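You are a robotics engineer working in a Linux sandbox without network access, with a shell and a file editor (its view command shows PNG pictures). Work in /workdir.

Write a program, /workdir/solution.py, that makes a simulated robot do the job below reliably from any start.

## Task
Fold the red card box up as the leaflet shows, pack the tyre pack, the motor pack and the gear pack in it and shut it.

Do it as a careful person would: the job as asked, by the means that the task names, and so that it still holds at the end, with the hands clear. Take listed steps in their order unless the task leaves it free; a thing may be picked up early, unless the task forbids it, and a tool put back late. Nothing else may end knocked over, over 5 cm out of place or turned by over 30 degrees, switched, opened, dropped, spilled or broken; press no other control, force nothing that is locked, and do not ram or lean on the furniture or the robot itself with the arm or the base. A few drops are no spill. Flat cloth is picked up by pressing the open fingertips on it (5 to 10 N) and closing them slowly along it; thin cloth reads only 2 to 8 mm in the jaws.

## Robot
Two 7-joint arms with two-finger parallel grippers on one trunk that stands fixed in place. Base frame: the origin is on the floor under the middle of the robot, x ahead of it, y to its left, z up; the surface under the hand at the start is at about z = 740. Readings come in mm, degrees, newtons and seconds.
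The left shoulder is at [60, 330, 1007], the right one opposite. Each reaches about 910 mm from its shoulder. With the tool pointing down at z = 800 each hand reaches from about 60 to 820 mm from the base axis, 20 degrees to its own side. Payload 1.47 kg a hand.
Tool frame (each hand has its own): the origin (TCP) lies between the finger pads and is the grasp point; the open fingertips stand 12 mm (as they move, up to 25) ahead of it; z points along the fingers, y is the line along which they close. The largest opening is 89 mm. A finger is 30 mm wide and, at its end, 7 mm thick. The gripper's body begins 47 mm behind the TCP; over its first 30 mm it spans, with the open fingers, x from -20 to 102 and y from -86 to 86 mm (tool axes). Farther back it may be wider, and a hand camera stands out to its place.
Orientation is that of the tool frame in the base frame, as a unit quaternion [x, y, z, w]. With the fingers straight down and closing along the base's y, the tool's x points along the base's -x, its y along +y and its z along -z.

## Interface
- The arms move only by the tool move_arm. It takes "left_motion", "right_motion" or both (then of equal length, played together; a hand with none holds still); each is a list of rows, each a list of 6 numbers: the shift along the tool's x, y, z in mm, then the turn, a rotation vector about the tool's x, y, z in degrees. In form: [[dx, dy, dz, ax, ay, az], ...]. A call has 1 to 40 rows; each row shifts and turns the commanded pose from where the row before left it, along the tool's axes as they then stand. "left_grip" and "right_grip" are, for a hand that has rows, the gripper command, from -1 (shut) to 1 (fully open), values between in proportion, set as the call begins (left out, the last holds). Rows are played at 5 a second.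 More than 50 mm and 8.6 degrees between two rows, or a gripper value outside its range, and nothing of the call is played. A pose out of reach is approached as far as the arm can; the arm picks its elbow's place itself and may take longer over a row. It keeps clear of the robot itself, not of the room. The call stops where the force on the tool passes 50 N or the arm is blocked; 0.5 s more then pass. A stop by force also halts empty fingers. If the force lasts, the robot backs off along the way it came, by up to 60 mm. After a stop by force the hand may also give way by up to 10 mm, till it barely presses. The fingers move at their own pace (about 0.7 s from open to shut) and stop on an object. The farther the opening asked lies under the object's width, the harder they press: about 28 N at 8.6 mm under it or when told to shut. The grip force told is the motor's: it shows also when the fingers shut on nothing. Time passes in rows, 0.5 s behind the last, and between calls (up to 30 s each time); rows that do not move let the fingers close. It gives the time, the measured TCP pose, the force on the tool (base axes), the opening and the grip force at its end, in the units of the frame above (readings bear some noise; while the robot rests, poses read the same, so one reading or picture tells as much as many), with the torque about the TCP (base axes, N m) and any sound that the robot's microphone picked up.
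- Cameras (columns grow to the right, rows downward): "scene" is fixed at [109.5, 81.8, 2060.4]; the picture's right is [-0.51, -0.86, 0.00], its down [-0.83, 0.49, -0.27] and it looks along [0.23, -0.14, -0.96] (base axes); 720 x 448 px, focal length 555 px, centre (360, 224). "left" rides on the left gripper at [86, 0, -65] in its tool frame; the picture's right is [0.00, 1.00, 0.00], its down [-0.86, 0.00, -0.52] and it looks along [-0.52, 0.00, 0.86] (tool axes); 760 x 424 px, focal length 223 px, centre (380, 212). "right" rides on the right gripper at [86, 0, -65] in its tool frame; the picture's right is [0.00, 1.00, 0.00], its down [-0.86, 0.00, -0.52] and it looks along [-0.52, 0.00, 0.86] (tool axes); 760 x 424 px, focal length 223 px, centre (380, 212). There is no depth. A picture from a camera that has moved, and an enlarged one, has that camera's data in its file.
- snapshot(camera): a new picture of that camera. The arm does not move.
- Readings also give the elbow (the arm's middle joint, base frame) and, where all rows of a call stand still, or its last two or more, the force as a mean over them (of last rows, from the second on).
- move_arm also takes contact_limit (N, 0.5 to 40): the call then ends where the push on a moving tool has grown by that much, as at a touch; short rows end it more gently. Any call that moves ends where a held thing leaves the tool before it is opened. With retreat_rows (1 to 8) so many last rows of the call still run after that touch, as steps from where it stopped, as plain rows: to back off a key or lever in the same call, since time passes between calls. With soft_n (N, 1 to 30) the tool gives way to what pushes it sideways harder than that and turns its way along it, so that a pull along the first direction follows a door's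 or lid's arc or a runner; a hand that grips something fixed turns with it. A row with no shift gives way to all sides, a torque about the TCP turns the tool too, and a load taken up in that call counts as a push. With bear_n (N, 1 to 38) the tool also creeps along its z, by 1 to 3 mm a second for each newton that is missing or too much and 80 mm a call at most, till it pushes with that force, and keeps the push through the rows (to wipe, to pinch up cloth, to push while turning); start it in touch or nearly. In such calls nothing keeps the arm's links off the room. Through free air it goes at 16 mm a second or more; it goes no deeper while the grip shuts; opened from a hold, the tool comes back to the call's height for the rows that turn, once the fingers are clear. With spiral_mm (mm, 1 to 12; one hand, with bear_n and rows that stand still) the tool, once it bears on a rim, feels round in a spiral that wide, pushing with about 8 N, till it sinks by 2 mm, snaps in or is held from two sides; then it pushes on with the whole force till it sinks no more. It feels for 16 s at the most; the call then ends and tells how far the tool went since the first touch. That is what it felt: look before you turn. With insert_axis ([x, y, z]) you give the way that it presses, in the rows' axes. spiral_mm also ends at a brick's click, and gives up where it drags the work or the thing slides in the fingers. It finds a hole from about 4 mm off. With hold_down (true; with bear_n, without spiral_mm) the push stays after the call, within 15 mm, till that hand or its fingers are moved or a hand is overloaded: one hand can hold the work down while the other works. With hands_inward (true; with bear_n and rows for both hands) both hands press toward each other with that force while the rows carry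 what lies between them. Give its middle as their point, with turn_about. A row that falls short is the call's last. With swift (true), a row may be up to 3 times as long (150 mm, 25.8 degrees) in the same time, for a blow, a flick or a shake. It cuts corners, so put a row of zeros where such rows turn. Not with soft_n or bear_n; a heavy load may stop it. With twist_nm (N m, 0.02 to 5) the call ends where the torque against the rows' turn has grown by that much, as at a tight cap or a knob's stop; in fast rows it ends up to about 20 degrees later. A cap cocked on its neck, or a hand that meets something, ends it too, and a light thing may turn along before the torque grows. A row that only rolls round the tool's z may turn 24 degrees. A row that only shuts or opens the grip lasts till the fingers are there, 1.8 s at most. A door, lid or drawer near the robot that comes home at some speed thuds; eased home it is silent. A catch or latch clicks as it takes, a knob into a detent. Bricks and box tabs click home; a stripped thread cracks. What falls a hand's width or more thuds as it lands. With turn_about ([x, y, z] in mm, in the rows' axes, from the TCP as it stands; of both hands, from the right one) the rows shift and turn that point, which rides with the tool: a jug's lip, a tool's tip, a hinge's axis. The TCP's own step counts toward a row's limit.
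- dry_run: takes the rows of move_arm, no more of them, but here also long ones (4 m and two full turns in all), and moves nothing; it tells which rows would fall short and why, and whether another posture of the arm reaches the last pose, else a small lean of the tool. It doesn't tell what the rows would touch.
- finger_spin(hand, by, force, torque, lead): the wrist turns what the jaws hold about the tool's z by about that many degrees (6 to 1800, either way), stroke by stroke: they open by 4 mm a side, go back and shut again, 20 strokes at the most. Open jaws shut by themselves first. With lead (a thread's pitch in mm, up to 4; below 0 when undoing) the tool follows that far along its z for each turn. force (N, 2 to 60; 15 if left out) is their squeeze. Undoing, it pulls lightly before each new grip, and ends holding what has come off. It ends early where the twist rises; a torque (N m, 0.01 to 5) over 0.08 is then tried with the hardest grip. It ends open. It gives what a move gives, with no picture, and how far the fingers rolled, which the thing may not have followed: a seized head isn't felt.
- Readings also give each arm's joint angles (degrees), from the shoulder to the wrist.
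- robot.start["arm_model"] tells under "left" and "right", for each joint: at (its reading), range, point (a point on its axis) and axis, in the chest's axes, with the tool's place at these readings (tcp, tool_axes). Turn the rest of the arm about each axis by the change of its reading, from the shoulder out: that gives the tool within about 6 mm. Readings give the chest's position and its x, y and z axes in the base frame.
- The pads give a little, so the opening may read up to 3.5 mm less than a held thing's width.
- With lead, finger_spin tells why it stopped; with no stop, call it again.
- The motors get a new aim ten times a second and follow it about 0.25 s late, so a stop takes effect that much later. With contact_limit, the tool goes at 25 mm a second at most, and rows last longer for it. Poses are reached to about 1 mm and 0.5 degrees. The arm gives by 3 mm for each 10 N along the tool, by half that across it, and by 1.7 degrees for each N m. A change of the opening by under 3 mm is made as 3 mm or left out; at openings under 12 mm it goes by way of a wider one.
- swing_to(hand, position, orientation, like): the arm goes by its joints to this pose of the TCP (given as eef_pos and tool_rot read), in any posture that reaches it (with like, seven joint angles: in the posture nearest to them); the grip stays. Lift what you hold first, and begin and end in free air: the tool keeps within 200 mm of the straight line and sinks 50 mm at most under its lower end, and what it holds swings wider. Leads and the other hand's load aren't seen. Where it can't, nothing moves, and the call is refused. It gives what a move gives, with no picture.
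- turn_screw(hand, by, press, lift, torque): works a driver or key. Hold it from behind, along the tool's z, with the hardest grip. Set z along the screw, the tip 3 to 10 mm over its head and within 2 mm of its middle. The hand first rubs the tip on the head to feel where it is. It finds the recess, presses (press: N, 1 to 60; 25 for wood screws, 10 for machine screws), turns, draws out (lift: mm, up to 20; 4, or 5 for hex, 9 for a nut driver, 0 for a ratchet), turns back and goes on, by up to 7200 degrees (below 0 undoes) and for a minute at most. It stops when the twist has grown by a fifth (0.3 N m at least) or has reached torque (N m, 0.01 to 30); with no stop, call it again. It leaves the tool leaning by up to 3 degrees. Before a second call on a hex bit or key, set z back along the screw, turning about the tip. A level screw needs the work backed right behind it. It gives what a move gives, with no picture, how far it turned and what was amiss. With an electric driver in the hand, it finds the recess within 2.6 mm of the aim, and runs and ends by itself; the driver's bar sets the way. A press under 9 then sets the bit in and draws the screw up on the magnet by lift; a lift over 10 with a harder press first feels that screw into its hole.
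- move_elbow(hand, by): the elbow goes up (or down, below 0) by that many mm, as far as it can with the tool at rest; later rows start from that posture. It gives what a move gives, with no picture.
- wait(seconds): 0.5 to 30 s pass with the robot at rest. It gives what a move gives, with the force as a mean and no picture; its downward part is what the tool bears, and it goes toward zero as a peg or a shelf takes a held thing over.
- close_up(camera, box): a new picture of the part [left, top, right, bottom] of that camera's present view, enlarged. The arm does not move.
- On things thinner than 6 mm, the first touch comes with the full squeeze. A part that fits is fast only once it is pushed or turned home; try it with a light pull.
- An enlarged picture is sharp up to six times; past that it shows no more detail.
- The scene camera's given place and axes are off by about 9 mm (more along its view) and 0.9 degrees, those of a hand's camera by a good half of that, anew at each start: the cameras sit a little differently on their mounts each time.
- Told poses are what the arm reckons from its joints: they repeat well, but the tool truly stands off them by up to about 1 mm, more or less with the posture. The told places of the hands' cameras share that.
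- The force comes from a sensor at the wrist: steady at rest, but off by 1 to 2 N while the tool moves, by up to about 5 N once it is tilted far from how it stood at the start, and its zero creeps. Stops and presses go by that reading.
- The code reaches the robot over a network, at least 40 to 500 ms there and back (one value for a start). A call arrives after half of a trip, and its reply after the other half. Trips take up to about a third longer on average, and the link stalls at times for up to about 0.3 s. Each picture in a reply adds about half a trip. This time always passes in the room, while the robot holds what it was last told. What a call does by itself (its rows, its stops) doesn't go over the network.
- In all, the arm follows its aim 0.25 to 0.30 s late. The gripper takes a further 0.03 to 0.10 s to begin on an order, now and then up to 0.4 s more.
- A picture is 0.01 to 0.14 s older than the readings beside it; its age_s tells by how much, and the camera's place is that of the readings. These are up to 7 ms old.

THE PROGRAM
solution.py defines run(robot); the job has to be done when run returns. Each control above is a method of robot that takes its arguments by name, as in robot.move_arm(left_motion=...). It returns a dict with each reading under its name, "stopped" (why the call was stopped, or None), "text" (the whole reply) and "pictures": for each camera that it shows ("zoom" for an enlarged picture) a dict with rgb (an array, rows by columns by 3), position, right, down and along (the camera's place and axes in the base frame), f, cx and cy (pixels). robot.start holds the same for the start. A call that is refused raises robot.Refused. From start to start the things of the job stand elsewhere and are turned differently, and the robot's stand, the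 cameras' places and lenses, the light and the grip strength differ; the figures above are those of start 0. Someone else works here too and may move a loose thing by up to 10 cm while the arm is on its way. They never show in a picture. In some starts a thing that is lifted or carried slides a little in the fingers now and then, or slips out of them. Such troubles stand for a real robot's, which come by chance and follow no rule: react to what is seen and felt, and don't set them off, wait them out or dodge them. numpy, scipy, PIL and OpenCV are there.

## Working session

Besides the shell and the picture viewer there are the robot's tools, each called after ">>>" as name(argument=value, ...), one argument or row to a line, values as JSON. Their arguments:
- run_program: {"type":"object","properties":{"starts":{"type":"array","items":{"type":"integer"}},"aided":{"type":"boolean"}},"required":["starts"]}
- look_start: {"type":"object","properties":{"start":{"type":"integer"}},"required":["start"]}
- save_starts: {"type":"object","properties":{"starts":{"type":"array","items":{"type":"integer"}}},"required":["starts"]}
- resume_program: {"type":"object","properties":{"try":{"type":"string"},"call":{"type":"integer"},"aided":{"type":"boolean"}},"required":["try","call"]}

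Start 0 reads:
time: 0.0
left_eef_pos: [488.3, 217.5, 979.6]
left_tool_rot: [-0.002, 1.0, 0.0, 0.0]
left_ft_force: [0.0, 0.0, 0.0]
left_wrist_torque: [0.0, 0.0, 0.0]
left_finger_gap: 88.8
left_gripper_force: 0.0
left_joint angles: [96.6, -23.8, -73.0, 119.9, -24.3, 69.3, -145.7]
left_elbow: [122.0, 428.0, 1281.1]
right_eef_pos: [429.1, -173.2, 1000.5]
right_tool_rot: [-0.001, 1.0, 0.0, 0.0]
right_ft_force: [0.0, 0.0, 0.0]
right_wrist_torque: [0.0, 0.0, 0.0]
right_finger_gap: 88.8
right_gripper_force: 0.1
right_joint angles: [82.4, -24.6, -51.4, 125.5, -20.1, 71.6, -139.7]
right_elbow: [89.0, -427.1, 1287.0]
chest position: [-0.0, -0.0, 1006.9]
chest axes: [[1.0, 0.0004, 0.0], [-0.0004, 1.0, 0.0], [0.0, 0.0, 1.0]]
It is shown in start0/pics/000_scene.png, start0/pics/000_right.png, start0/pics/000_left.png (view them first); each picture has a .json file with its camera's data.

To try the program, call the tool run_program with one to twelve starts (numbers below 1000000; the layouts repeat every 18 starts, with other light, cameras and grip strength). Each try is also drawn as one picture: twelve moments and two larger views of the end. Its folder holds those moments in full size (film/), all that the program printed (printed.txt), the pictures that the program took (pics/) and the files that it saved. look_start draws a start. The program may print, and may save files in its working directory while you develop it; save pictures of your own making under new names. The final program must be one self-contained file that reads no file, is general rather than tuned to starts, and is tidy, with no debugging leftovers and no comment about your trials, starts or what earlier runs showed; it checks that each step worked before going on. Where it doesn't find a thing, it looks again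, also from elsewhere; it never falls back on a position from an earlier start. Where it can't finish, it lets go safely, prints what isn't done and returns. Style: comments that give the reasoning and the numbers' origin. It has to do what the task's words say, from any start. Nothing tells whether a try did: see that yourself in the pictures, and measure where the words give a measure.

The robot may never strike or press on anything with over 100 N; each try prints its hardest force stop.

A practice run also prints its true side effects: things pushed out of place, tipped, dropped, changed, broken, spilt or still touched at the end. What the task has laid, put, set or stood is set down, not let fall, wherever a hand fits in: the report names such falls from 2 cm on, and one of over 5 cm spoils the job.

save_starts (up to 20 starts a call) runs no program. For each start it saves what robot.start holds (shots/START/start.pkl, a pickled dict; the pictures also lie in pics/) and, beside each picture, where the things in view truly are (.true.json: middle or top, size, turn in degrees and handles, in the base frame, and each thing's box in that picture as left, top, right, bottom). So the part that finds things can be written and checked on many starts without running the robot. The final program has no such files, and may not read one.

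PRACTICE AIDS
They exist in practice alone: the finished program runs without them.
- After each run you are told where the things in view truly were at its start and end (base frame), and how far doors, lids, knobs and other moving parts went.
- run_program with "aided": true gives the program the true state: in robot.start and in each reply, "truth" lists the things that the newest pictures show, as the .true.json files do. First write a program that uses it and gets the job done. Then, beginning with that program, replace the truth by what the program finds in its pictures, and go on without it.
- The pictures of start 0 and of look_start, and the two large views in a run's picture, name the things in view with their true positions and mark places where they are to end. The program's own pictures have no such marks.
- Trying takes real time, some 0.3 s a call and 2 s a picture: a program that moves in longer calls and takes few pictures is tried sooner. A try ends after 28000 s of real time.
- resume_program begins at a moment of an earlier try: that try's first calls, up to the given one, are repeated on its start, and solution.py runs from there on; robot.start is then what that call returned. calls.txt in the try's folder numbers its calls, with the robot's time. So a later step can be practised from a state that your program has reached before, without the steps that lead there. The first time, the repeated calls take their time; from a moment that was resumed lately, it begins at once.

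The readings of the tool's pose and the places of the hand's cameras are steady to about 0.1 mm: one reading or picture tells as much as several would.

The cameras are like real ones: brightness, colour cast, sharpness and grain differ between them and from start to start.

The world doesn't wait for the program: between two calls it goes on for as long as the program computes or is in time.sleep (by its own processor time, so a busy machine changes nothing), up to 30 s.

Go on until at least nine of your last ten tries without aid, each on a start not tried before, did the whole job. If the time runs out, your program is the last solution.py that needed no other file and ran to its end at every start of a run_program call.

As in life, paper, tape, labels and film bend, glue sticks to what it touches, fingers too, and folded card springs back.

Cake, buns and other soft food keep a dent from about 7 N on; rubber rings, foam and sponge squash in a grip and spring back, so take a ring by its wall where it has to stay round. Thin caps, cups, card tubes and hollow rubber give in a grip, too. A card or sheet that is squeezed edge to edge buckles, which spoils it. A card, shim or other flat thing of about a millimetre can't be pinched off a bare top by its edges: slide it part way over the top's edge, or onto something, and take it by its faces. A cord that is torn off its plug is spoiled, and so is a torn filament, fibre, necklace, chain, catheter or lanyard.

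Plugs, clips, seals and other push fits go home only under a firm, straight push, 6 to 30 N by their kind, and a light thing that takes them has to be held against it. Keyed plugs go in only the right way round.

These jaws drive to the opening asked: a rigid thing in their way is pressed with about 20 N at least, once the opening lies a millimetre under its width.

```bash
cd /workdir; ls -laR . | head -50; cat start0/pics/*.json; nproc; free -g; python3 -c "import cv2, numpy, scipy; print(cv2.__version__, numpy.__version__, scipy.__version__)"
```

```text
.:
total 16
drwxr-xr-x  4 agent agent 4096 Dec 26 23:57 .
drwxr-xr-x 22 root  root  4096 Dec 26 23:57 ..
drwxr-xr-x  2 agent agent 4096 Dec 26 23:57 pics
drwxr-xr-x  3 agent agent 4096 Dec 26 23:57 start0

./pics:
total 8
drwxr-xr-x 2 agent agent 4096 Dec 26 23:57 .
drwxr-xr-x 4 agent agent 4096 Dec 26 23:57 ..

./start0:
total 12
drwxr-xr-x 3 agent agent 4096 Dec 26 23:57 .
drwxr-xr-x 4 agent agent 4096 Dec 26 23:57 ..
drwxr-xr-x 2 agent agent 4096 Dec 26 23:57 pics

./start0/pics:
total 1464
drwxr-xr-x 2 agent agent   4096 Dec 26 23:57 .
drwxr-xr-x 3 agent agent   4096 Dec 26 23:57 ..
-rw-r--r-- 1 agent agent    188 Jan  1  1970 000_left.json
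-rw-r--r-- 1 agent agent 472215 Jan  1  1970 000_left.png
-rw-r--r-- 1 agent agent    195 Jan  1  1970 000_right.json
-rw-r--r-- 1 agent agent 503211 Jan  1  1970 000_right.png
-rw-r--r-- 1 agent agent    195 Jan  1  1970 000_scene.json
-rw-r--r-- 1 agent agent 499032 Jan  1  1970 000_scene.png
{"position": [402.0, 216.5, 1043.9], "right": [-0.0038, 1.0, 0.0004], "down": [0.856, 0.003, 0.517], "along": [0.517, 0.0024, -0.856], "f": 223.4, "cx": 380.0, "cy": 212.0, "age_s": 0.049}{"position": [342.2, -173.3, 1064.1], "right": [-0.0016, 1.0, -0.0001], "down": [0.8561, 0.0014, 0.5167], "along": [0.5167, 0.0008, -0.8561], "f": 223.4, "cx": 380.0, "cy": 212.0, "age_s": 0.039}{"position": [109.5, 81.8, 2060.4], "right": [-0.5108, -0.8597, 0.0], "down": [-0.8281, 0.492, -0.2686], "along": [0.2309, -0.1372, -0.9633], "f": 555.4, "cx": 360.0, "cy": 224.0, "age_s": 0.089}2
               total        used        free      shared  buff/cache   available
Mem:               3           0           3           0           0           3
Swap:              0           0           0
4.12.0 2.3.5 1.16.1
```

View /workdir/start0/pics/000_scene.png

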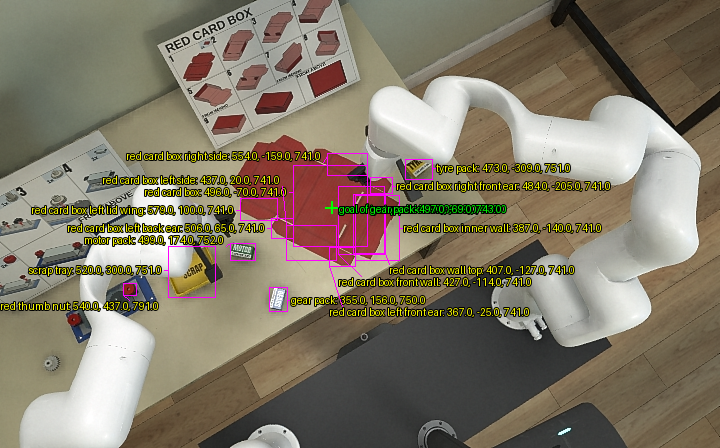

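View /workdir/start0/pics/000_right.png

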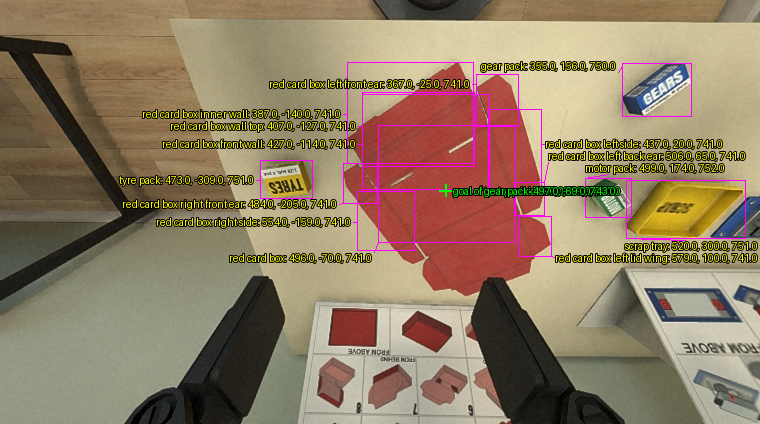

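View /workdir/start0/pics/000_left.png

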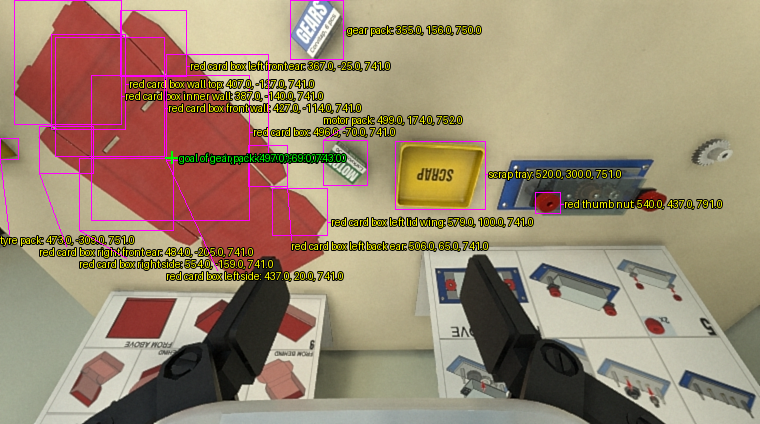

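>>> save_starts(
  starts=[0,1,2,3,4,5,6,7,8,9,10,11,12,13,14,15,16,17],
)

```text
shots/0: start.pkl, pics/000_scene.true.json, pics/000_right.true.json, pics/000_left.true.json
shots/1: start.pkl, pics/000_scene.true.json, pics/000_right.true.json, pics/000_left.true.json
shots/2: start.pkl, pics/000_scene.true.json, pics/000_right.true.json, pics/000_left.true.json
shots/3: start.pkl, pics/000_scene.true.json, pics/000_right.true.json, pics/000_left.true.json
shots/4: start.pkl, pics/000_scene.true.json, pics/000_right.true.json, pics/000_left.true.json
shots/5: start.pkl, pics/000_scene.true.json, pics/000_right.true.json, pics/000_left.true.json
shots/6: start.pkl, pics/000_scene.true.json, pics/000_right.true.json, pics/000_left.true.json
shots/7: start.pkl, pics/000_scene.true.json, pics/000_right.true.json, pics/000_left.true.json
shots/8: start.pkl, pics/000_scene.true.json, pics/000_right.true.json, pics/000_left.true.json
shots/9: start.pkl, pics/000_scene.true.json, pics/000_right.true.json, pics/000_left.true.json
shots/10: start.pkl, pics/000_scene.true.json, pics/000_right.true.json, pics/000_left.true.json
shots/11: start.pkl, pics/000_scene.true.json, pics/000_right.true.json, pics/000_left.true.json
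shots/12: start.pkl, pics/000_scene.true.json, pics/000_right.true.json, pics/000_left.true.json
shots/13: start.pkl, pics/000_scene.true.json, pics/000_right.true.json, pics/000_left.true.json
shots/14: start.pkl, pics/000_scene.true.json, pics/000_right.true.json, pics/000_left.true.json
shots/15: start.pkl, pics/000_scene.true.json, pics/000_right.true.json, pics/000_left.true.json
shots/16: start.pkl, pics/000_scene.true.json, pics/000_right.true.json, pics/000_left.true.json
shots/17: start.pkl, pics/000_scene.true.json, pics/000_right.true.json, pics/000_left.true.json
```

```bash
cd /workdir; ls -la shots/0 shots/0/pics; cat shots/0/pics/000_scene.true.json; echo; python3 -c "
import pickle
d=pickle.load(open('shots/0/start.pkl','rb'))
for k,v in d.items():
    if k=='pictures':
        for c,p in v.items(): print(c,{kk:(vv if kk!='rgb' else vv.shape) for kk,vv in p.items()})
    else: print(k,':',v)
"
```

```text
shots/0:
total 2852
drwxr-xr-x  3 agent agent    4096 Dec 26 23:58 .
drwxr-xr-x 20 agent agent    4096 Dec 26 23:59 ..
drwxr-xr-x  2 agent agent    4096 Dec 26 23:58 pics
-rw-r--r--  1 agent agent 2905800 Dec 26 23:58 start.pkl

shots/0/pics:
total 1456
drwxr-xr-x 2 agent agent   4096 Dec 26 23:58 .
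drwxr-xr-x 3 agent agent   4096 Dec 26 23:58 ..
-rw-r--r-- 1 agent agent    188 Jan  1  1970 000_left.json
-rw-r--r-- 1 agent agent 462593 Jan  1  1970 000_left.png
-rw-r--r-- 1 agent agent   3262 Jan  1  1970 000_left.true.json
-rw-r--r-- 1 agent agent    195 Jan  1  1970 000_right.json
-rw-r--r-- 1 agent agent 501739 Jan  1  1970 000_right.png
-rw-r--r-- 1 agent agent   3249 Jan  1  1970 000_right.true.json
-rw-r--r-- 1 agent agent    195 Jan  1  1970 000_scene.json
-rw-r--r-- 1 agent agent 488496 Jan  1  1970 000_scene.png
-rw-r--r-- 1 agent agent   3283 Jan  1  1970 000_scene.true.json
{"time_s": 0.0, "things": [{"name": "red card box", "centre": [496.0, -70.0, 741.0], "size": [173.0, 123.0, 3.0], "yaw": -57.0, "tilt": 0, "foot_top_z": [740.0, 743.0], "box": [293, 165, 367, 246]}, {"name": "tyre pack", "centre": [473.0, -309.0, 751.0], "size": [56.0, 44.0, 22.0], "yaw": -81.0, "tilt": 0, "foot_top_z": [740.0, 762.0], "box": [405, 159, 432, 179]}, {"name": "red card box inside", "top": [497.0, -69.0, 743.0], "size": [146.0, 86.0], "yaw": -57.0}, {"name": "motor pack", "centre": [499.0, 174.0, 752.0], "size": [50.0, 30.0, 24.0], "yaw": -132.0, "tilt": 0, "foot_top_z": [740.0, 764.0], "box": [230, 243, 255, 260]}, {"name": "gear pack", "centre": [355.0, 156.0, 750.0], "size": [48.0, 28.0, 20.0], "yaw": 137.0, "tilt": 0, "foot_top_z": [740.0, 760.0], "box": [269, 287, 287, 311]}, {"name": "scrap tray", "centre": [520.0, 300.0, 751.0], "size": [110.0, 90.0, 22.0], "yaw": -93.0, "tilt": 0, "foot_top_z": [740.0, 762.0], "box": [168, 246, 215, 297]}, {"name": "red card box wall top", "centre": [407.0, -127.0, 741.0], "moves": "turns", "axis": [-0.54, 0.84, 0.0], "pivot": [410.0, -125.0, 741.0], "now": -0.0, "shut_open": [90.0, 0.0], "box": [353, 194, 385, 253]}, {"name": "red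 card box inner wall", "centre": [387.0, -140.0, 741.0], "handles": [[377.0, -147.0, 741.0]], "moves": "turns", "axis": [-0.54, 0.84, 0.0], "pivot": [404.0, -129.0, 741.0], "now": 0.0, "shut_open": [90.0, 0.0], "box": [355, 195, 399, 260]}, {"name": "red card box front wall", "centre": [427.0, -114.0, 741.0], "moves": "turns", "axis": [-0.54, 0.84, 0.0], "pivot": [444.0, -103.0, 741.0], "now": -0.0, "shut_open": [90.0, 0.0], "box": [338, 186, 384, 254]}, {"name": "red card box right front ear", "centre": [484.0, -205.0, 741.0], "handles": [[465.0, -212.0, 741.0]], "moves": "turns", "axis": [-0.54, 0.84, 0.0], "pivot": [506.0, -192.0, 741.0], "now": -0.0, "shut_open": [90.0, 0.0], "box": [370, 177, 392, 193]}, {"name": "red card box left lid wing", "centre": [579.0, 100.0, 741.0], "handles": [[581.0, 113.0, 741.0]], "moves": "turns", "axis": [0.84, 0.54, 0.0], "pivot": [585.0, 86.0, 741.0], "now": 0.0, "shut_open": [90.0, 0.0], "box": [240, 198, 277, 220]}, {"name": "red card box left back ear", "centre": [506.0, 65.0, 741.0], "handles": [[525.0, 67.0, 741.0]], "moves": "turns", "axis": [0.54, -0.84, 0.0], "pivot": [486.0, 53.0, 741.0], "now": 0.0, "shut_open": [90.0, 0.0], "box": [271, 218, 293, 238]}, {"name": "red card box right side", "centre": [554.0, -159.0, 741.0], "moves": "turns", "axis": [-0.84, -0.54, 0.0], "pivot": [543.0, -142.0, 741.0], "now": 0.0, "shut_open": [90.0, 0.0], "box": [327, 153, 367, 175]}, {"name": "red thumb nut", "centre": [540.0, 437.0, 791.0], "size": [26.0, 26.0, 15.0], "yaw": -90.0, "tilt": 0, "foot_top_z": [783.0, 798.0], "box": [123, 283, 136, 295]}, {"name": "red card box left front ear", "centre": [367.0, -25.0, 741.0], "handles": [[355.0, -43.0, 741.0]], "moves": "turns", "axis": [-0.54, 0.84, 0.0], "pivot": [388.0, -11.0, 741.0], "now":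 -0.0, "shut_open": [90.0, 0.0], "box": [329, 247, 355, 266]}, {"name": "red card box left side", "centre": [437.0, 20.0, 741.0], "moves": "turns", "axis": [0.84, 0.54, 0.0], "pivot": [449.0, 3.0, 741.0], "now": 0.0, "shut_open": [90.0, 0.0], "box": [286, 225, 336, 260]}]}
stopped : None
text : time: 0.0
left_eef_pos: [488.3, 217.5, 979.6]
left_tool_rot: [-0.002, 1.0, 0.0, 0.0]
left_ft_force: [0.0, 0.0, 0.0]
left_wrist_torque: [0.0, 0.0, 0.0]
left_finger_gap: 88.8
left_gripper_force: 0.0
left_joint angles: [96.6, -23.8, -73.0, 119.9, -24.3, 69.3, -145.7]
left_elbow: [122.0, 428.0, 1281.1]
right_eef_pos: [429.1, -173.2, 1000.5]
right_tool_rot: [-0.001, 1.0, 0.0, 0.0]
right_ft_force: [0.0, 0.0, 0.0]
right_wrist_torque: [0.0, 0.0, 0.0]
right_finger_gap: 88.8
right_gripper_force: 0.1
right_joint angles: [82.4, -24.6, -51.4, 125.5, -20.1, 71.6, -139.7]
right_elbow: [89.0, -427.1, 1287.0]
chest position: [-0.0, -0.0, 1006.9]
chest axes: [[1.0, 0.0004, 0.0], [-0.0004, 1.0, 0.0], [0.0, 0.0, 1.0]]
time : 0.0
left_eef_pos : [488.3, 217.5, 979.6]
left_tool_rot : [-0.002, 1.0, 0.0, 0.0]
left_ft_force : [0.0, 0.0, 0.0]
left_wrist_torque : [0.0, 0.0, 0.0]
left_finger_gap : 88.8
left_gripper_force : 0.0
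left_joint angles : [96.6, -23.8, -73.0, 119.9, -24.3, 69.3, -145.7]
left_elbow : [122.0, 428.0, 1281.1]
right_eef_pos : [429.1, -173.2, 1000.5]
right_tool_rot : [-0.001, 1.0, 0.0, 0.0]
right_ft_force : [0.0, 0.0, 0.0]
right_wrist_torque : [0.0, 0.0, 0.0]
right_finger_gap : 88.8
right_gripper_force : 0.1
right_joint angles : [82.4, -24.6, -51.4, 125.5, -20.1, 71.6, -139.7]
right_elbow : [89.0, -427.1, 1287.0]
chest position : [-0.0, -0.0, 1006.9]
chest axes : [[1.0, 0.0004, 0.0], [-0.0004, 1.0, 0.0], [0.0, 0.0, 1.0]]
scene {'position': array([ 109.5,   81.8, 2060.4]), 'right': array([-0.5108, -0.8597,  0.    ]), 'down': array([-0.8281,  0.492 , -0.2686]), 'along': array([ 0.2309, -0.1372, -0.9633]), 'f': 555.4, 'cx': 360.0, 'cy': 224.0, 'age_s': 0.089, 'rgb': (448, 720, 3)}
right {'position': array([ 342.2, -173.3, 1064.1]), 'right': array([-1.6e-03,  1.0e+00, -1.0e-04]), 'down': array([0.8561, 0.0014, 0.5167]), 'along': array([ 5.167e-01,  8.000e-04, -8.561e-01]), 'f': 223.4, 'cx': 380.0, 'cy': 212.0, 'age_s': 0.039, 'rgb': (424, 760, 3)}
left {'position': array([ 402. ,  216.5, 1043.9]), 'right': array([-3.8e-03,  1.0e+00,  4.0e-04]), 'down': array([0.856, 0.003, 0.517]), 'along': array([ 0.517 ,  0.0024, -0.856 ]), 'f': 223.4, 'cx': 380.0, 'cy': 212.0, 'age_s': 0.049, 'rgb': (424, 760, 3)}
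arm_model : {'left': {'at': [96.63, -23.82, -73.02, 119.86, -24.34, 69.31, -145.66], 'range': [[-175.0, 175.0], [-116.0, 118.0], [-175.0, 175.0], [-3.0, 181.0], [-175.0, 175.0], [-95.0, 178.0], [-175.0, 175.0]], 'point': [[60.0, 330.0, 0.0], [60.0, 330.0, 0.0], [73.7, 447.5, 268.0], [121.9, 427.8, 274.2], [425.6, 260.2, 219.3], [425.6, 260.2, 219.3], [488.4, 217.5, 122.3]], 'axis': [[0.0, 0.0, -1.0], [0.9933, -0.1155, 0.0], [-0.0466, -0.4011, -0.9148], [0.3912, 0.8354, -0.3862], [-0.7739, 0.5257, 0.3532], [0.5617, 0.8273, -0.0006], [0.0003, 0.0006, 1.0]], 'slides': [False, False, False, False, False, False, False], 'tcp': [488.4, 217.4, -27.5], 'tool_axes': [[-1.0, -0.0029, 0.0003], [-0.0029, 1.0, -0.0006], [-0.0003, -0.0006, -1.0]]}, 'right': {'at': [82.44, -24.61, -51.44, 125.52, -20.11, 71.56, -139.72], 'range': [[-175.0, 175.0], [-116.0, 118.0], [-175.0, 175.0], [-3.0, 181.0], [-175.0, 175.0], [-95.0, 178.0], [-175.0, 175.0]], 'point': [[60.0, -330.0, 0.0], [60.0, -330.0, 0.0], [44.0, -450.9, 266.4], [88.6, -426.8, 280.0], [371.1, -222.1, 240.5], [371.1, -222.1, 240.5], [429.1, -173.0, 143.4]], 'axis': [[0.0, 0.0, 1.0], [-0.9913, 0.1315, 0.0], [-0.0548, -0.4128, 0.9092], [-0.5244, 0.7867, 0.3256], [0.7234, 0.6134, -0.317], [-0.6469, 0.7626, -0.0005], [-0.0002, -0.0009, -1.0]], 'slides': [False, False, False, False, False, False, False], 'tcp': [429.0, -173.2, -6.4], 'tool_axes': [[-1.0, -0.0005, 0.0002], [-0.0005, 1.0, -0.0009], [-0.0002, -0.0009, -1.0]]}}
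```

```bash
cd /workdir; python3 -c "
import json,glob
for s in range(18):
    th={}
    for c in ['scene','left','right']:
        for t in json.load(open(f'shots/{s}/pics/000_{c}.true.json'))['things']:
            th[t['name']]=t
    print('---',s, len(th))
    for n,t in th.items():
        if 'moves' in t: continue
        print('  ',n,t.get('centre',t.get('top')),t.get('size'),t.get('yaw'))
"
python3 - <<'E'
from PIL import Image
import numpy as np
ims=[Image.open(f'/workdir/shots/{s}/pics/000_scene.png').convert('RGB') for s in range(18)]
for k in range(2):
    W=Image.new('RGB',(720*3,448*3))
    for i in range(9):
        W.paste(ims[k*9+i],((i%3)*720,(i//3)*448))
    W.save(f'/workdir/pics/m{k}.png')
E
```

```text
--- 0 16
   red card box [496.0, -70.0, 741.0] [173.0, 123.0, 3.0] -57.0
   tyre pack [473.0, -309.0, 751.0] [56.0, 44.0, 22.0] -81.0
   red card box inside [497.0, -69.0, 743.0] [146.0, 86.0] -57.0
   motor pack [499.0, 174.0, 752.0] [50.0, 30.0, 24.0] -132.0
   gear pack [355.0, 156.0, 750.0] [48.0, 28.0, 20.0] 137.0
   scrap tray [520.0, 300.0, 751.0] [110.0, 90.0, 22.0] -93.0
   red thumb nut [540.0, 437.0, 791.0] [26.0, 26.0, 15.0] -90.0
--- 1 16
   red card box [492.0, -14.0, 741.0] [173.0, 123.0, 3.0] -101.0
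   tyre pack [447.0, -247.0, 751.0] [56.0, 44.0, 22.0] -96.0
   red card box inside [494.0, -14.0, 743.0] [146.0, 86.0] -101.0
   motor pack [497.0, 215.0, 752.0] [50.0, 30.0, 24.0] 42.0
   gear pack [674.0, 125.0, 750.0] [48.0, 28.0, 20.0] 139.0
   scrap tray [520.0, 400.0, 751.0] [110.0, 90.0, 22.0] -93.0
--- 2 16
   red card box [350.0, 23.0, 741.0] [173.0, 123.0, 3.0] -51.0
   tyre pack [430.0, -174.0, 751.0] [56.0, 44.0, 22.0] -137.0
   red card box inside [351.0, 24.0, 743.0] [146.0, 86.0] -51.0
   motor pack [514.0, 294.0, 752.0] [50.0, 30.0, 24.0] 91.0
   gear pack [280.0, 208.0, 750.0] [48.0, 28.0, 20.0] -172.0
   scrap tray [420.0, 400.0, 751.0] [110.0, 90.0, 22.0] -93.0
   red thumb nut [440.0, 537.0, 791.0] [26.0, 26.0, 15.0] -90.0
--- 3 16
   red card box [477.0, 2.0, 741.0] [173.0, 123.0, 3.0] -108.0
   tyre pack [437.0, -171.0, 751.0] [56.0, 44.0, 22.0] -48.0
   red card box inside [478.0, 1.0, 743.0] [146.0, 86.0] -108.0
   motor pack [554.0, 227.0, 752.0] [50.0, 30.0, 24.0] 178.0
   gear pack [640.0, 161.0, 750.0] [48.0, 28.0, 20.0] 169.0
--- 4 16
   red card box [382.0, 140.0, 741.0] [173.0, 123.0, 3.0] -132.0
   tyre pack [283.0, -54.0, 751.0] [56.0, 44.0, 22.0] 31.0
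   red card box inside [384.0, 139.0, 743.0] [146.0, 86.0] -132.0
   motor pack [515.0, 347.0, 752.0] [50.0, 30.0, 24.0] 86.0
   gear pack [575.0, 270.0, 750.0] [48.0, 28.0, 20.0] -158.0
   red thumb nut [440.0, 587.0, 791.0] [26.0, 26.0, 15.0] -90.0
   scrap tray [420.0, 450.0, 751.0] [110.0, 90.0, 22.0] -93.0
   drive gear [440.0, 628.0, 764.0] [44.0, 44.0, 20.0] -84.0
   gearbox cover [440.0, 655.0, 767.0] [158.0, 55.0, 31.0] -90.0
--- 5 16
   red card box [422.0, 102.0, 741.0] [173.0, 123.0, 3.0] -90.0
   tyre pack [435.0, -186.0, 751.0] [56.0, 44.0, 22.0] -72.0
   red card box inside [424.0, 102.0, 743.0] [146.0, 86.0] -90.0
   motor pack [506.0, 319.0, 752.0] [50.0, 30.0, 24.0] 82.0
   gear pack [587.0, 300.0, 750.0] [48.0, 28.0, 20.0] -127.0
   scrap tray [520.0, 450.0, 751.0] [110.0, 90.0, 22.0] -93.0
   red thumb nut [540.0, 587.0, 791.0] [26.0, 26.0, 15.0] -90.0
--- 6 16
   red card box [503.0, 40.0, 741.0] [173.0, 123.0, 3.0] -88.0
   tyre pack [568.0, -179.0, 751.0] [56.0, 44.0, 22.0] -24.0
   red card box inside [504.0, 40.0, 743.0] [146.0, 86.0] -88.0
   motor pack [513.0, 220.0, 752.0] [50.0, 30.0, 24.0] 177.0
   gear pack [343.0, 244.0, 750.0] [48.0, 28.0, 20.0] 146.0
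   scrap tray [520.0, 450.0, 751.0] [110.0, 90.0, 22.0] -93.0
   red thumb nut [540.0, 587.0, 791.0] [26.0, 26.0, 15.0] -90.0
--- 7 16
   red card box [462.0, 71.0, 741.0] [173.0, 123.0, 3.0] -124.0
   tyre pack [357.0, -141.0, 751.0] [56.0, 44.0, 22.0] -137.0
   red card box inside [463.0, 70.0, 743.0] [146.0, 86.0] -124.0
   motor pack [537.0, 322.0, 752.0] [50.0, 30.0, 24.0] -60.0
   gear pack [504.0, 233.0, 750.0] [48.0, 28.0, 20.0] -33.0
   scrap tray [520.0, 450.0, 751.0] [110.0, 90.0, 22.0] -93.0
   red thumb nut [540.0, 587.0, 791.0] [26.0, 26.0, 15.0] -90.0
   drive gear [540.0, 628.0, 764.0] [44.0, 44.0, 20.0] -84.0
--- 8 16
   red card box [546.0, -6.0, 741.0] [173.0, 123.0, 3.0] -85.0
   tyre pack [505.0, -242.0, 751.0] [56.0, 44.0, 22.0] -58.0
   red card box inside [547.0, -6.0, 743.0] [146.0, 86.0] -85.0
   motor pack [643.0, 191.0, 752.0] [50.0, 30.0, 24.0] 15.0
   gear pack [459.0, 254.0, 750.0] [48.0, 28.0, 20.0] -8.0
   scrap tray [570.0, 400.0, 751.0] [110.0, 90.0, 22.0] -93.0
--- 9 16
   red card box [398.0, -93.0, 741.0] [173.0, 123.0, 3.0] -64.0
   tyre pack [282.0, -302.0, 751.0] [56.0, 44.0, 22.0] -93.0
   red card box inside [399.0, -92.0, 743.0] [146.0, 86.0] -64.0
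   motor pack [270.0, 148.0, 752.0] [50.0, 30.0, 24.0] 17.0
   gear pack [612.0, 160.0, 750.0] [48.0, 28.0, 20.0] 124.0
   scrap tray [420.0, 350.0, 751.0] [110.0, 90.0, 22.0] -93.0
--- 10 16
   red card box [389.0, 39.0, 741.0] [173.0, 123.0, 3.0] -103.0
   tyre pack [330.0, -156.0, 751.0] [56.0, 44.0, 22.0] 8.0
   red card box inside [391.0, 39.0, 743.0] [146.0, 86.0] -103.0
   motor pack [408.0, 244.0, 752.0] [50.0, 30.0, 24.0] 59.0
   gear pack [531.0, 231.0, 750.0] [48.0, 28.0, 20.0] 157.0
   scrap tray [420.0, 400.0, 751.0] [110.0, 90.0, 22.0] -93.0
   red thumb nut [440.0, 537.0, 791.0] [26.0, 26.0, 15.0] -90.0
--- 11 16
   red card box [460.0, 82.0, 741.0] [173.0, 123.0, 3.0] -90.0
   tyre pack [387.0, -100.0, 751.0] [56.0, 44.0, 22.0] 141.0
   red card box inside [462.0, 82.0, 743.0] [146.0, 86.0] -90.0
   motor pack [476.0, 269.0, 752.0] [50.0, 30.0, 24.0] -117.0
   gear pack [412.0, 325.0, 750.0] [48.0, 28.0, 20.0] 105.0
--- 12 16
   red card box [455.0, 74.0, 741.0] [173.0, 123.0, 3.0] 133.0
   tyre pack [393.0, -196.0, 751.0] [56.0, 44.0, 22.0] -173.0
   red card box inside [453.0, 72.0, 743.0] [146.0, 86.0] 133.0
   motor pack [335.0, 266.0, 752.0] [50.0, 30.0, 24.0] 13.0
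   gear pack [371.0, 335.0, 750.0] [48.0, 28.0, 20.0] -58.0
   scrap tray [420.0, 450.0, 751.0] [110.0, 90.0, 22.0] -93.0
--- 13 16
   red card box [382.0, 40.0, 741.0] [173.0, 123.0, 3.0] -109.0
   tyre pack [414.0, -232.0, 751.0] [56.0, 44.0, 22.0] 48.0
   red card box inside [384.0, 39.0, 743.0] [146.0, 86.0] -109.0
   motor pack [486.0, 281.0, 752.0] [50.0, 30.0, 24.0] -145.0
   gear pack [557.0, 237.0, 750.0] [48.0, 28.0, 20.0] 17.0
   scrap tray [470.0, 400.0, 751.0] [110.0, 90.0, 22.0] -93.0
--- 14 16
   red card box [496.0, 78.0, 741.0] [173.0, 123.0, 3.0] 162.0
   tyre pack [427.0, -243.0, 751.0] [56.0, 44.0, 22.0] -99.0
   red card box inside [495.0, 77.0, 743.0] [146.0, 86.0] 162.0
   motor pack [312.0, 118.0, 752.0] [50.0, 30.0, 24.0] 168.0
   gear pack [399.0, 260.0, 750.0] [48.0, 28.0, 20.0] 99.0
   scrap tray [470.0, 400.0, 751.0] [110.0, 90.0, 22.0] -93.0
   red thumb nut [490.0, 537.0, 791.0] [26.0, 26.0, 15.0] -90.0
   drive gear [490.0, 578.0, 764.0] [44.0, 44.0, 20.0] -84.0
   gearbox cover [490.0, 605.0, 767.0] [158.0, 55.0, 31.0] -90.0
--- 15 16
   red card box [429.0, 132.0, 741.0] [173.0, 123.0, 3.0] -100.0
   tyre pack [466.0, -50.0, 751.0] [56.0, 44.0, 22.0] 159.0
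   red card box inside [430.0, 132.0, 743.0] [146.0, 86.0] -100.0
   motor pack [707.0, 341.0, 752.0] [50.0, 30.0, 24.0] 97.0
   gear pack [558.0, 383.0, 750.0] [48.0, 28.0, 20.0] -94.0
   scrap tray [520.0, 500.0, 751.0] [110.0, 90.0, 22.0] -93.0
   red thumb nut [540.0, 637.0, 791.0] [26.0, 26.0, 15.0] -90.0
   drive gear [540.0, 678.0, 764.0] [44.0, 44.0, 20.0] -84.0
--- 16 16
   red card box [375.0, 10.0, 741.0] [173.0, 123.0, 3.0] -71.0
   tyre pack [380.0, -249.0, 751.0] [56.0, 44.0, 22.0] 63.0
   red card box inside [377.0, 10.0, 743.0] [146.0, 86.0] -71.0
   motor pack [496.0, 251.0, 752.0] [50.0, 30.0, 24.0] 92.0
   gear pack [331.0, 227.0, 750.0] [48.0, 28.0, 20.0] 88.0
   scrap tray [420.0, 350.0, 751.0] [110.0, 90.0, 22.0] -93.0
   red thumb nut [440.0, 487.0, 791.0] [26.0, 26.0, 15.0] -90.0
--- 17 16
   red card box [405.0, -90.0, 741.0] [173.0, 123.0, 3.0] -115.0
   tyre pack [376.0, -281.0, 751.0] [56.0, 44.0, 22.0] -95.0
   red card box inside [407.0, -90.0, 743.0] [146.0, 86.0] -115.0
   motor pack [420.0, 146.0, 752.0] [50.0, 30.0, 24.0] -23.0
   gear pack [509.0, 209.0, 750.0] [48.0, 28.0, 20.0] 57.0
```

View /workdir/pics/m0.png

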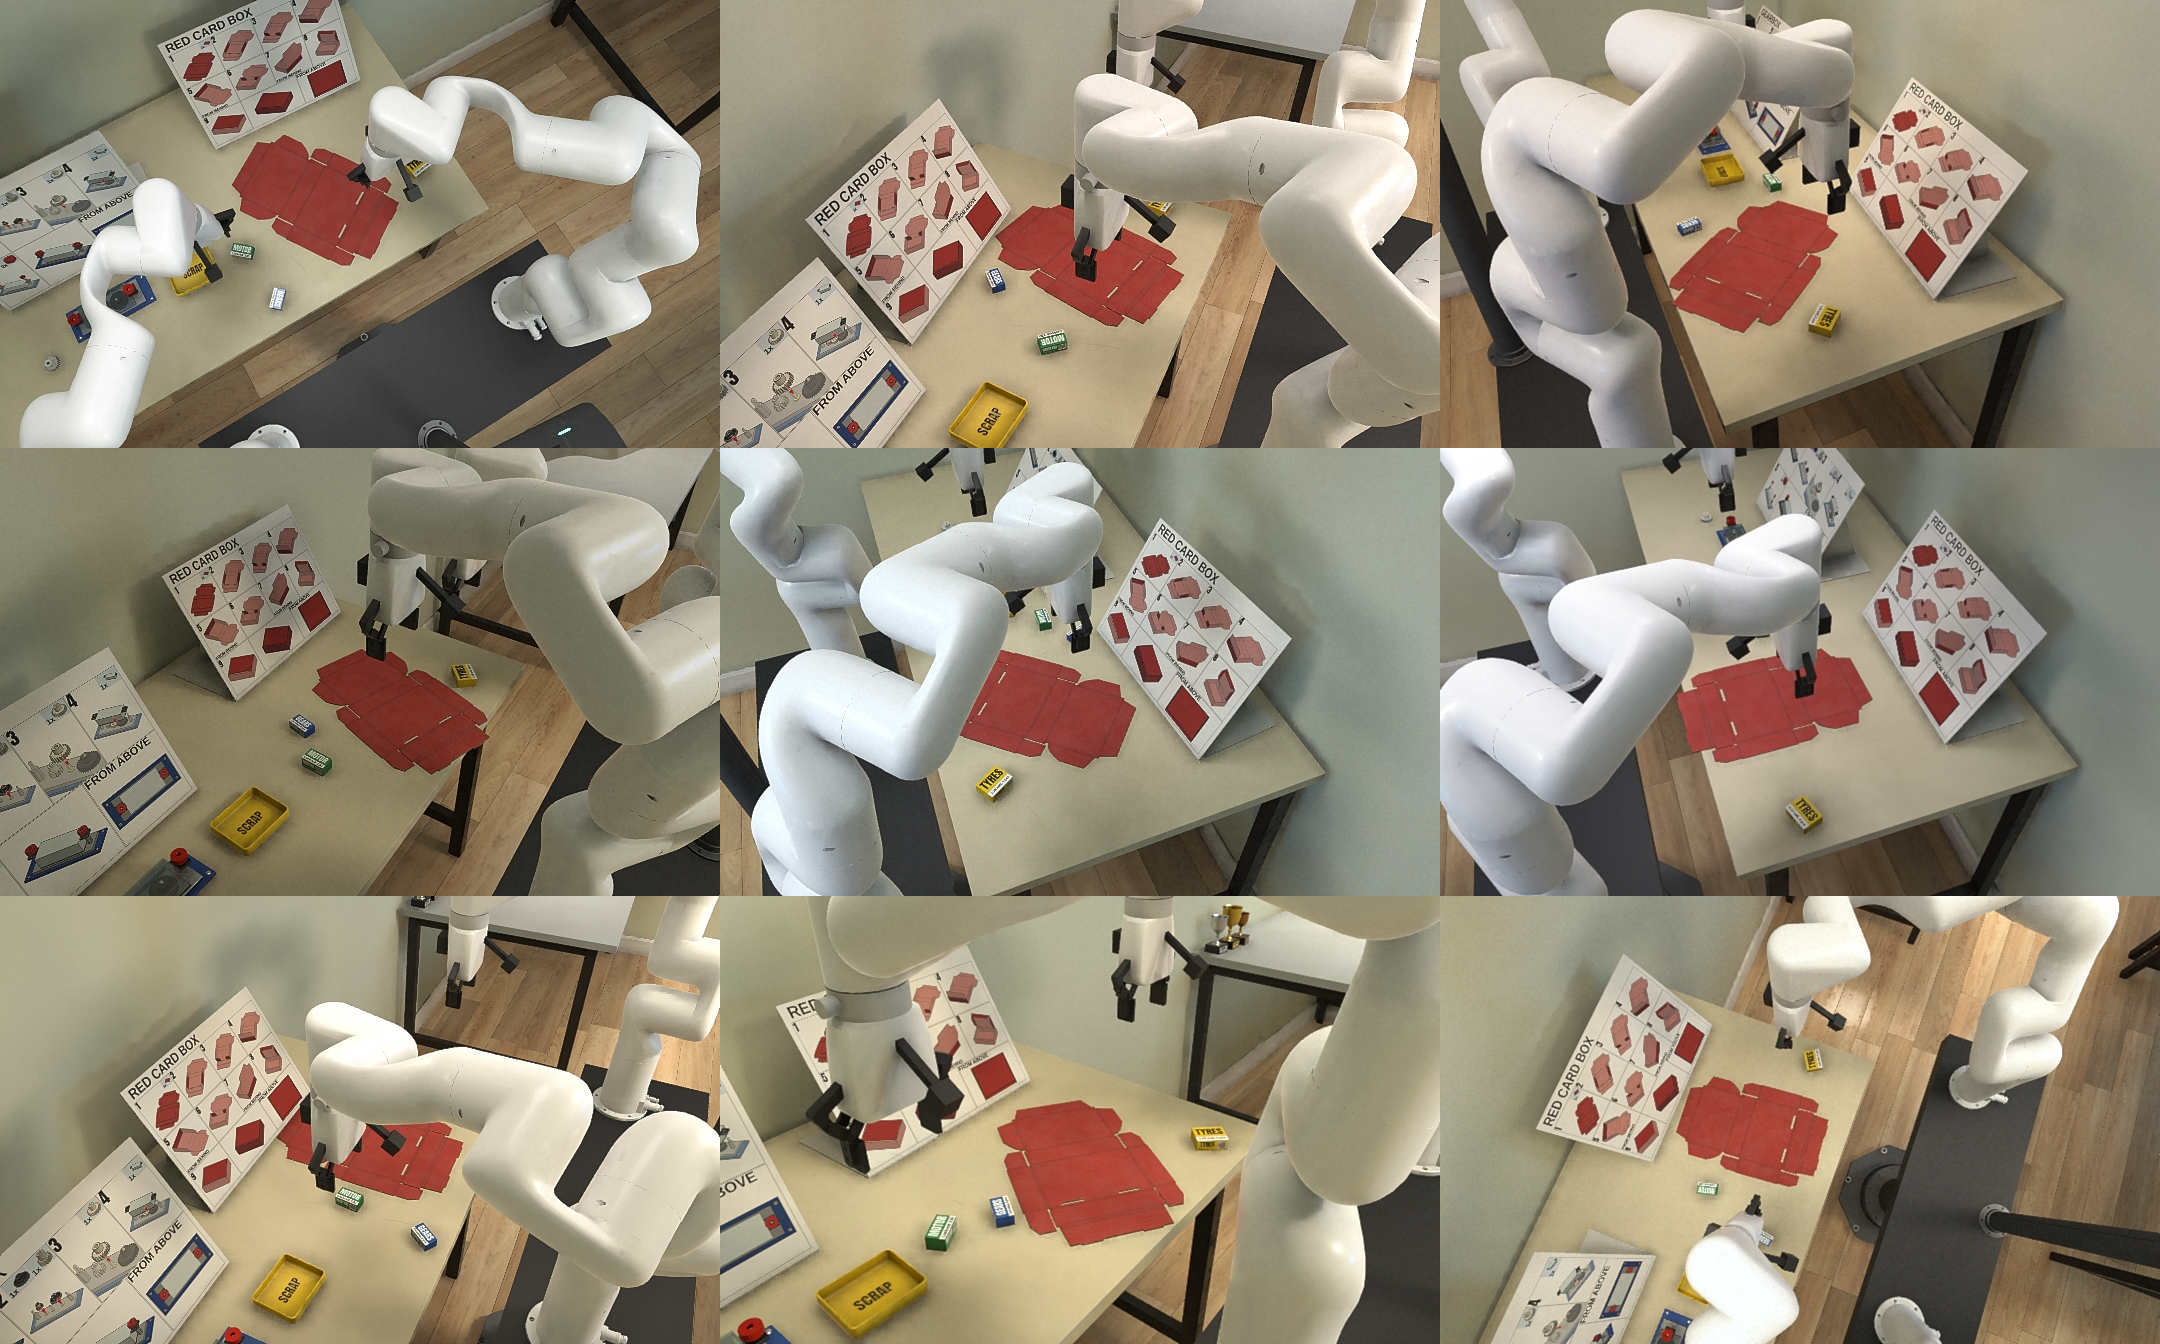

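View /workdir/pics/m1.png

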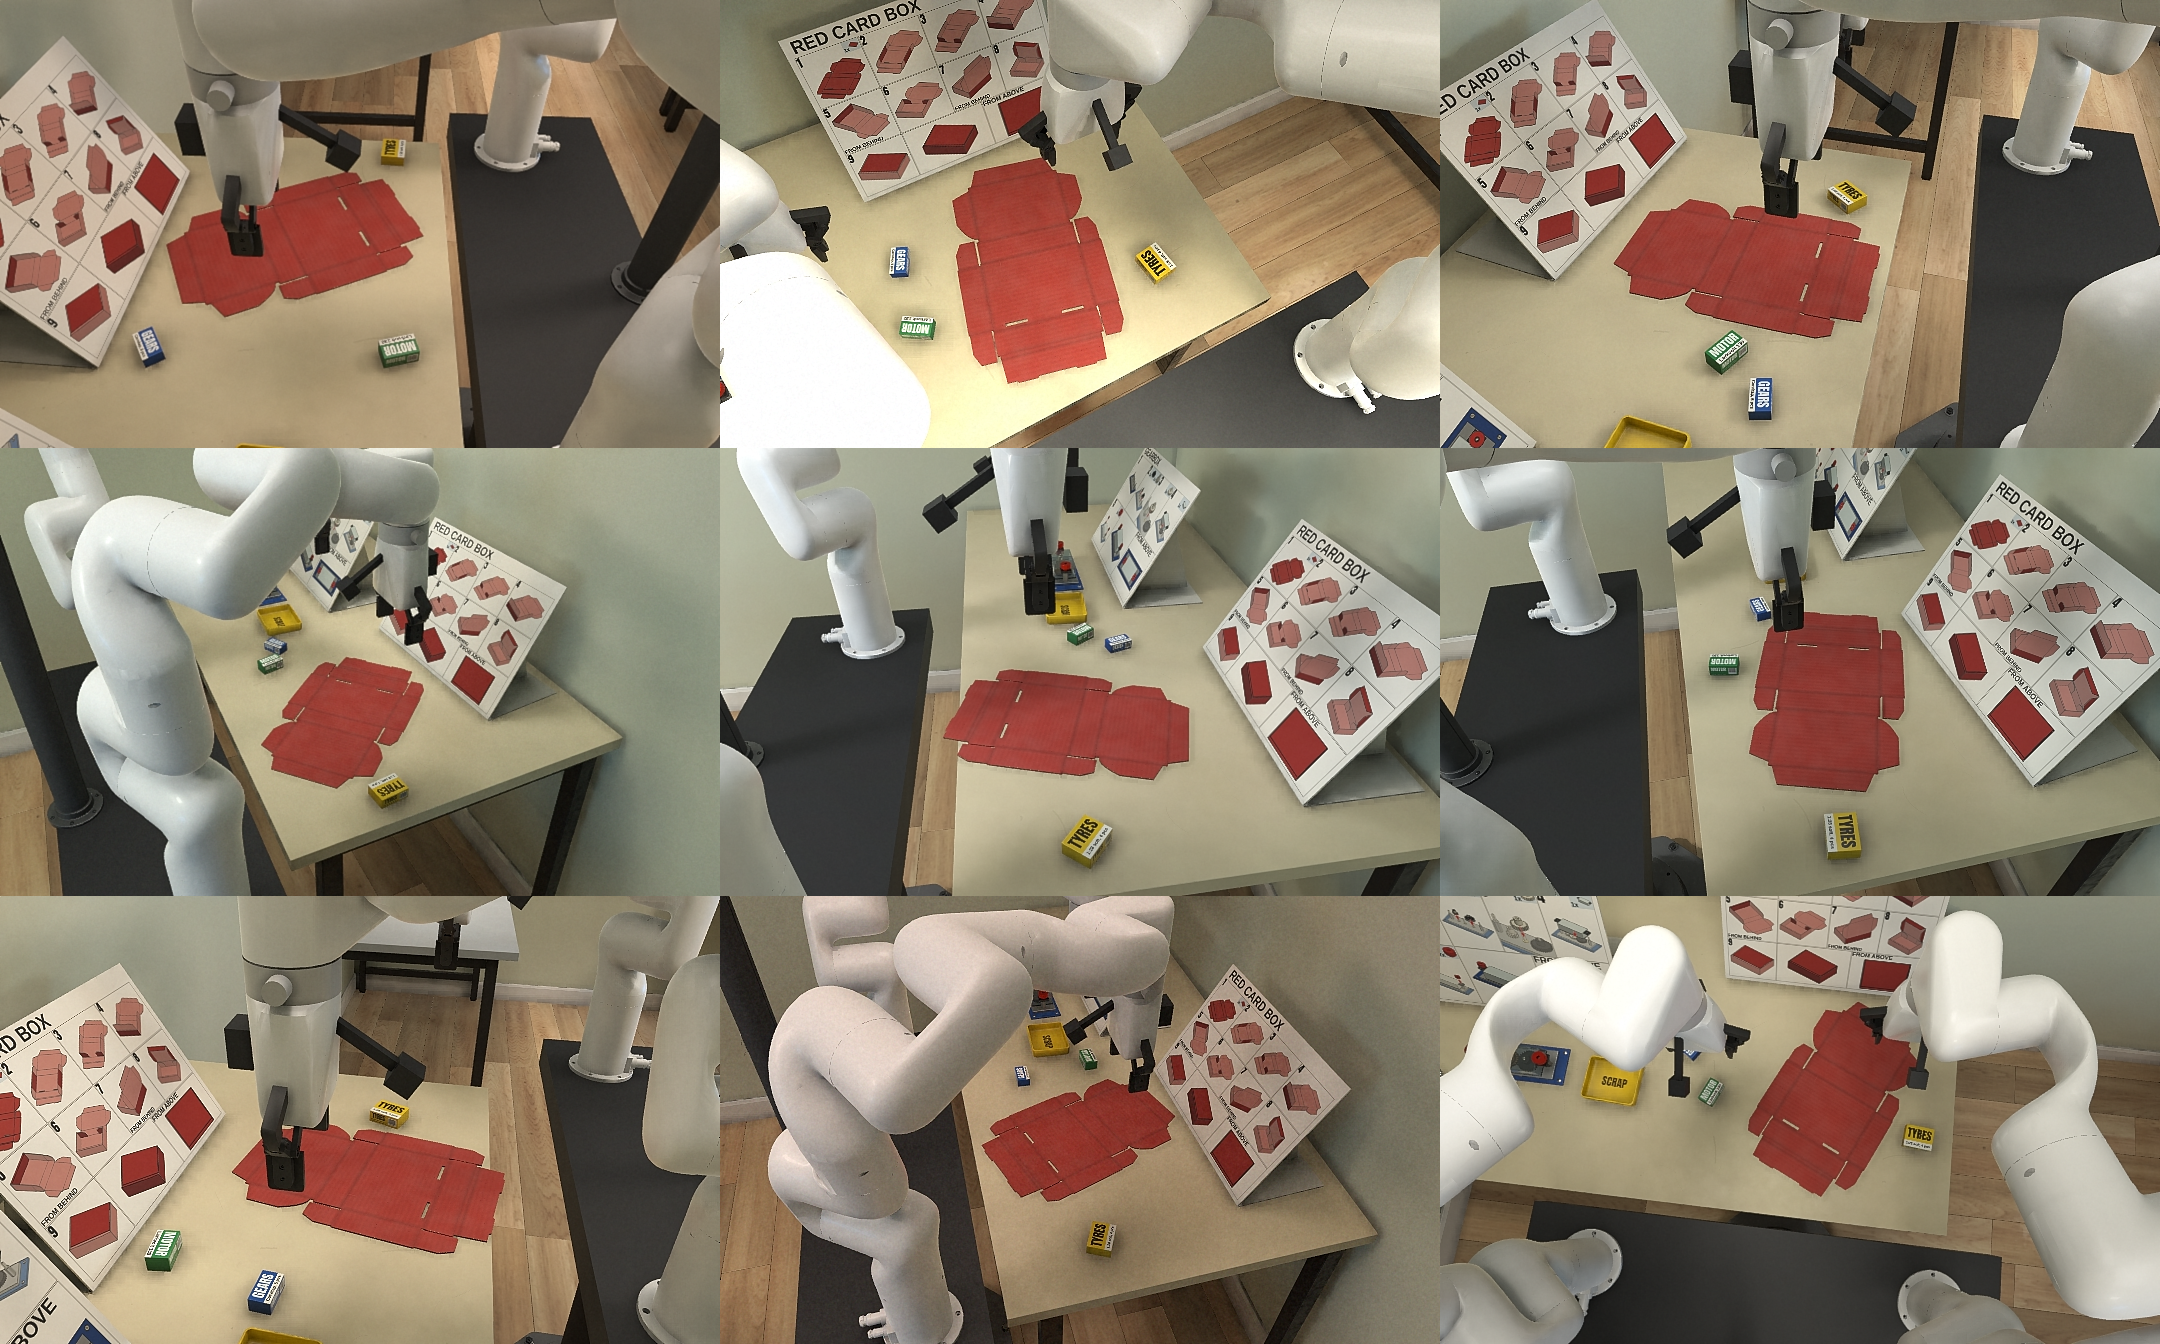

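```bash
cd /workdir; cat > solution.py <<'E'
import numpy as np
from PIL import Image
from scipy.spatial.transform import Rotation as Rot
def run(robot):
    print(robot.start.keys())
    print([t['name'] for t in robot.start.get('truth',[])])
    r=robot.close_up(camera='scene',box=[150,0,370,150])
    print(r['text'])
    # right hand looks at the leaflet
    R=Rot.from_quat(robot.start['right_tool_rot'])
    r=robot.move_arm(right_motion=[[0,0,0,0,-7,0]]*5)
    print(r['text']); print(r.keys(), r['pictures'].keys())
    r=robot.snapshot(camera='right')
    print(r['text'])
    r=robot.close_up(camera='right',box=[250,100,570,330])
    print(r['text'])
E
```

```text
(no output)
```

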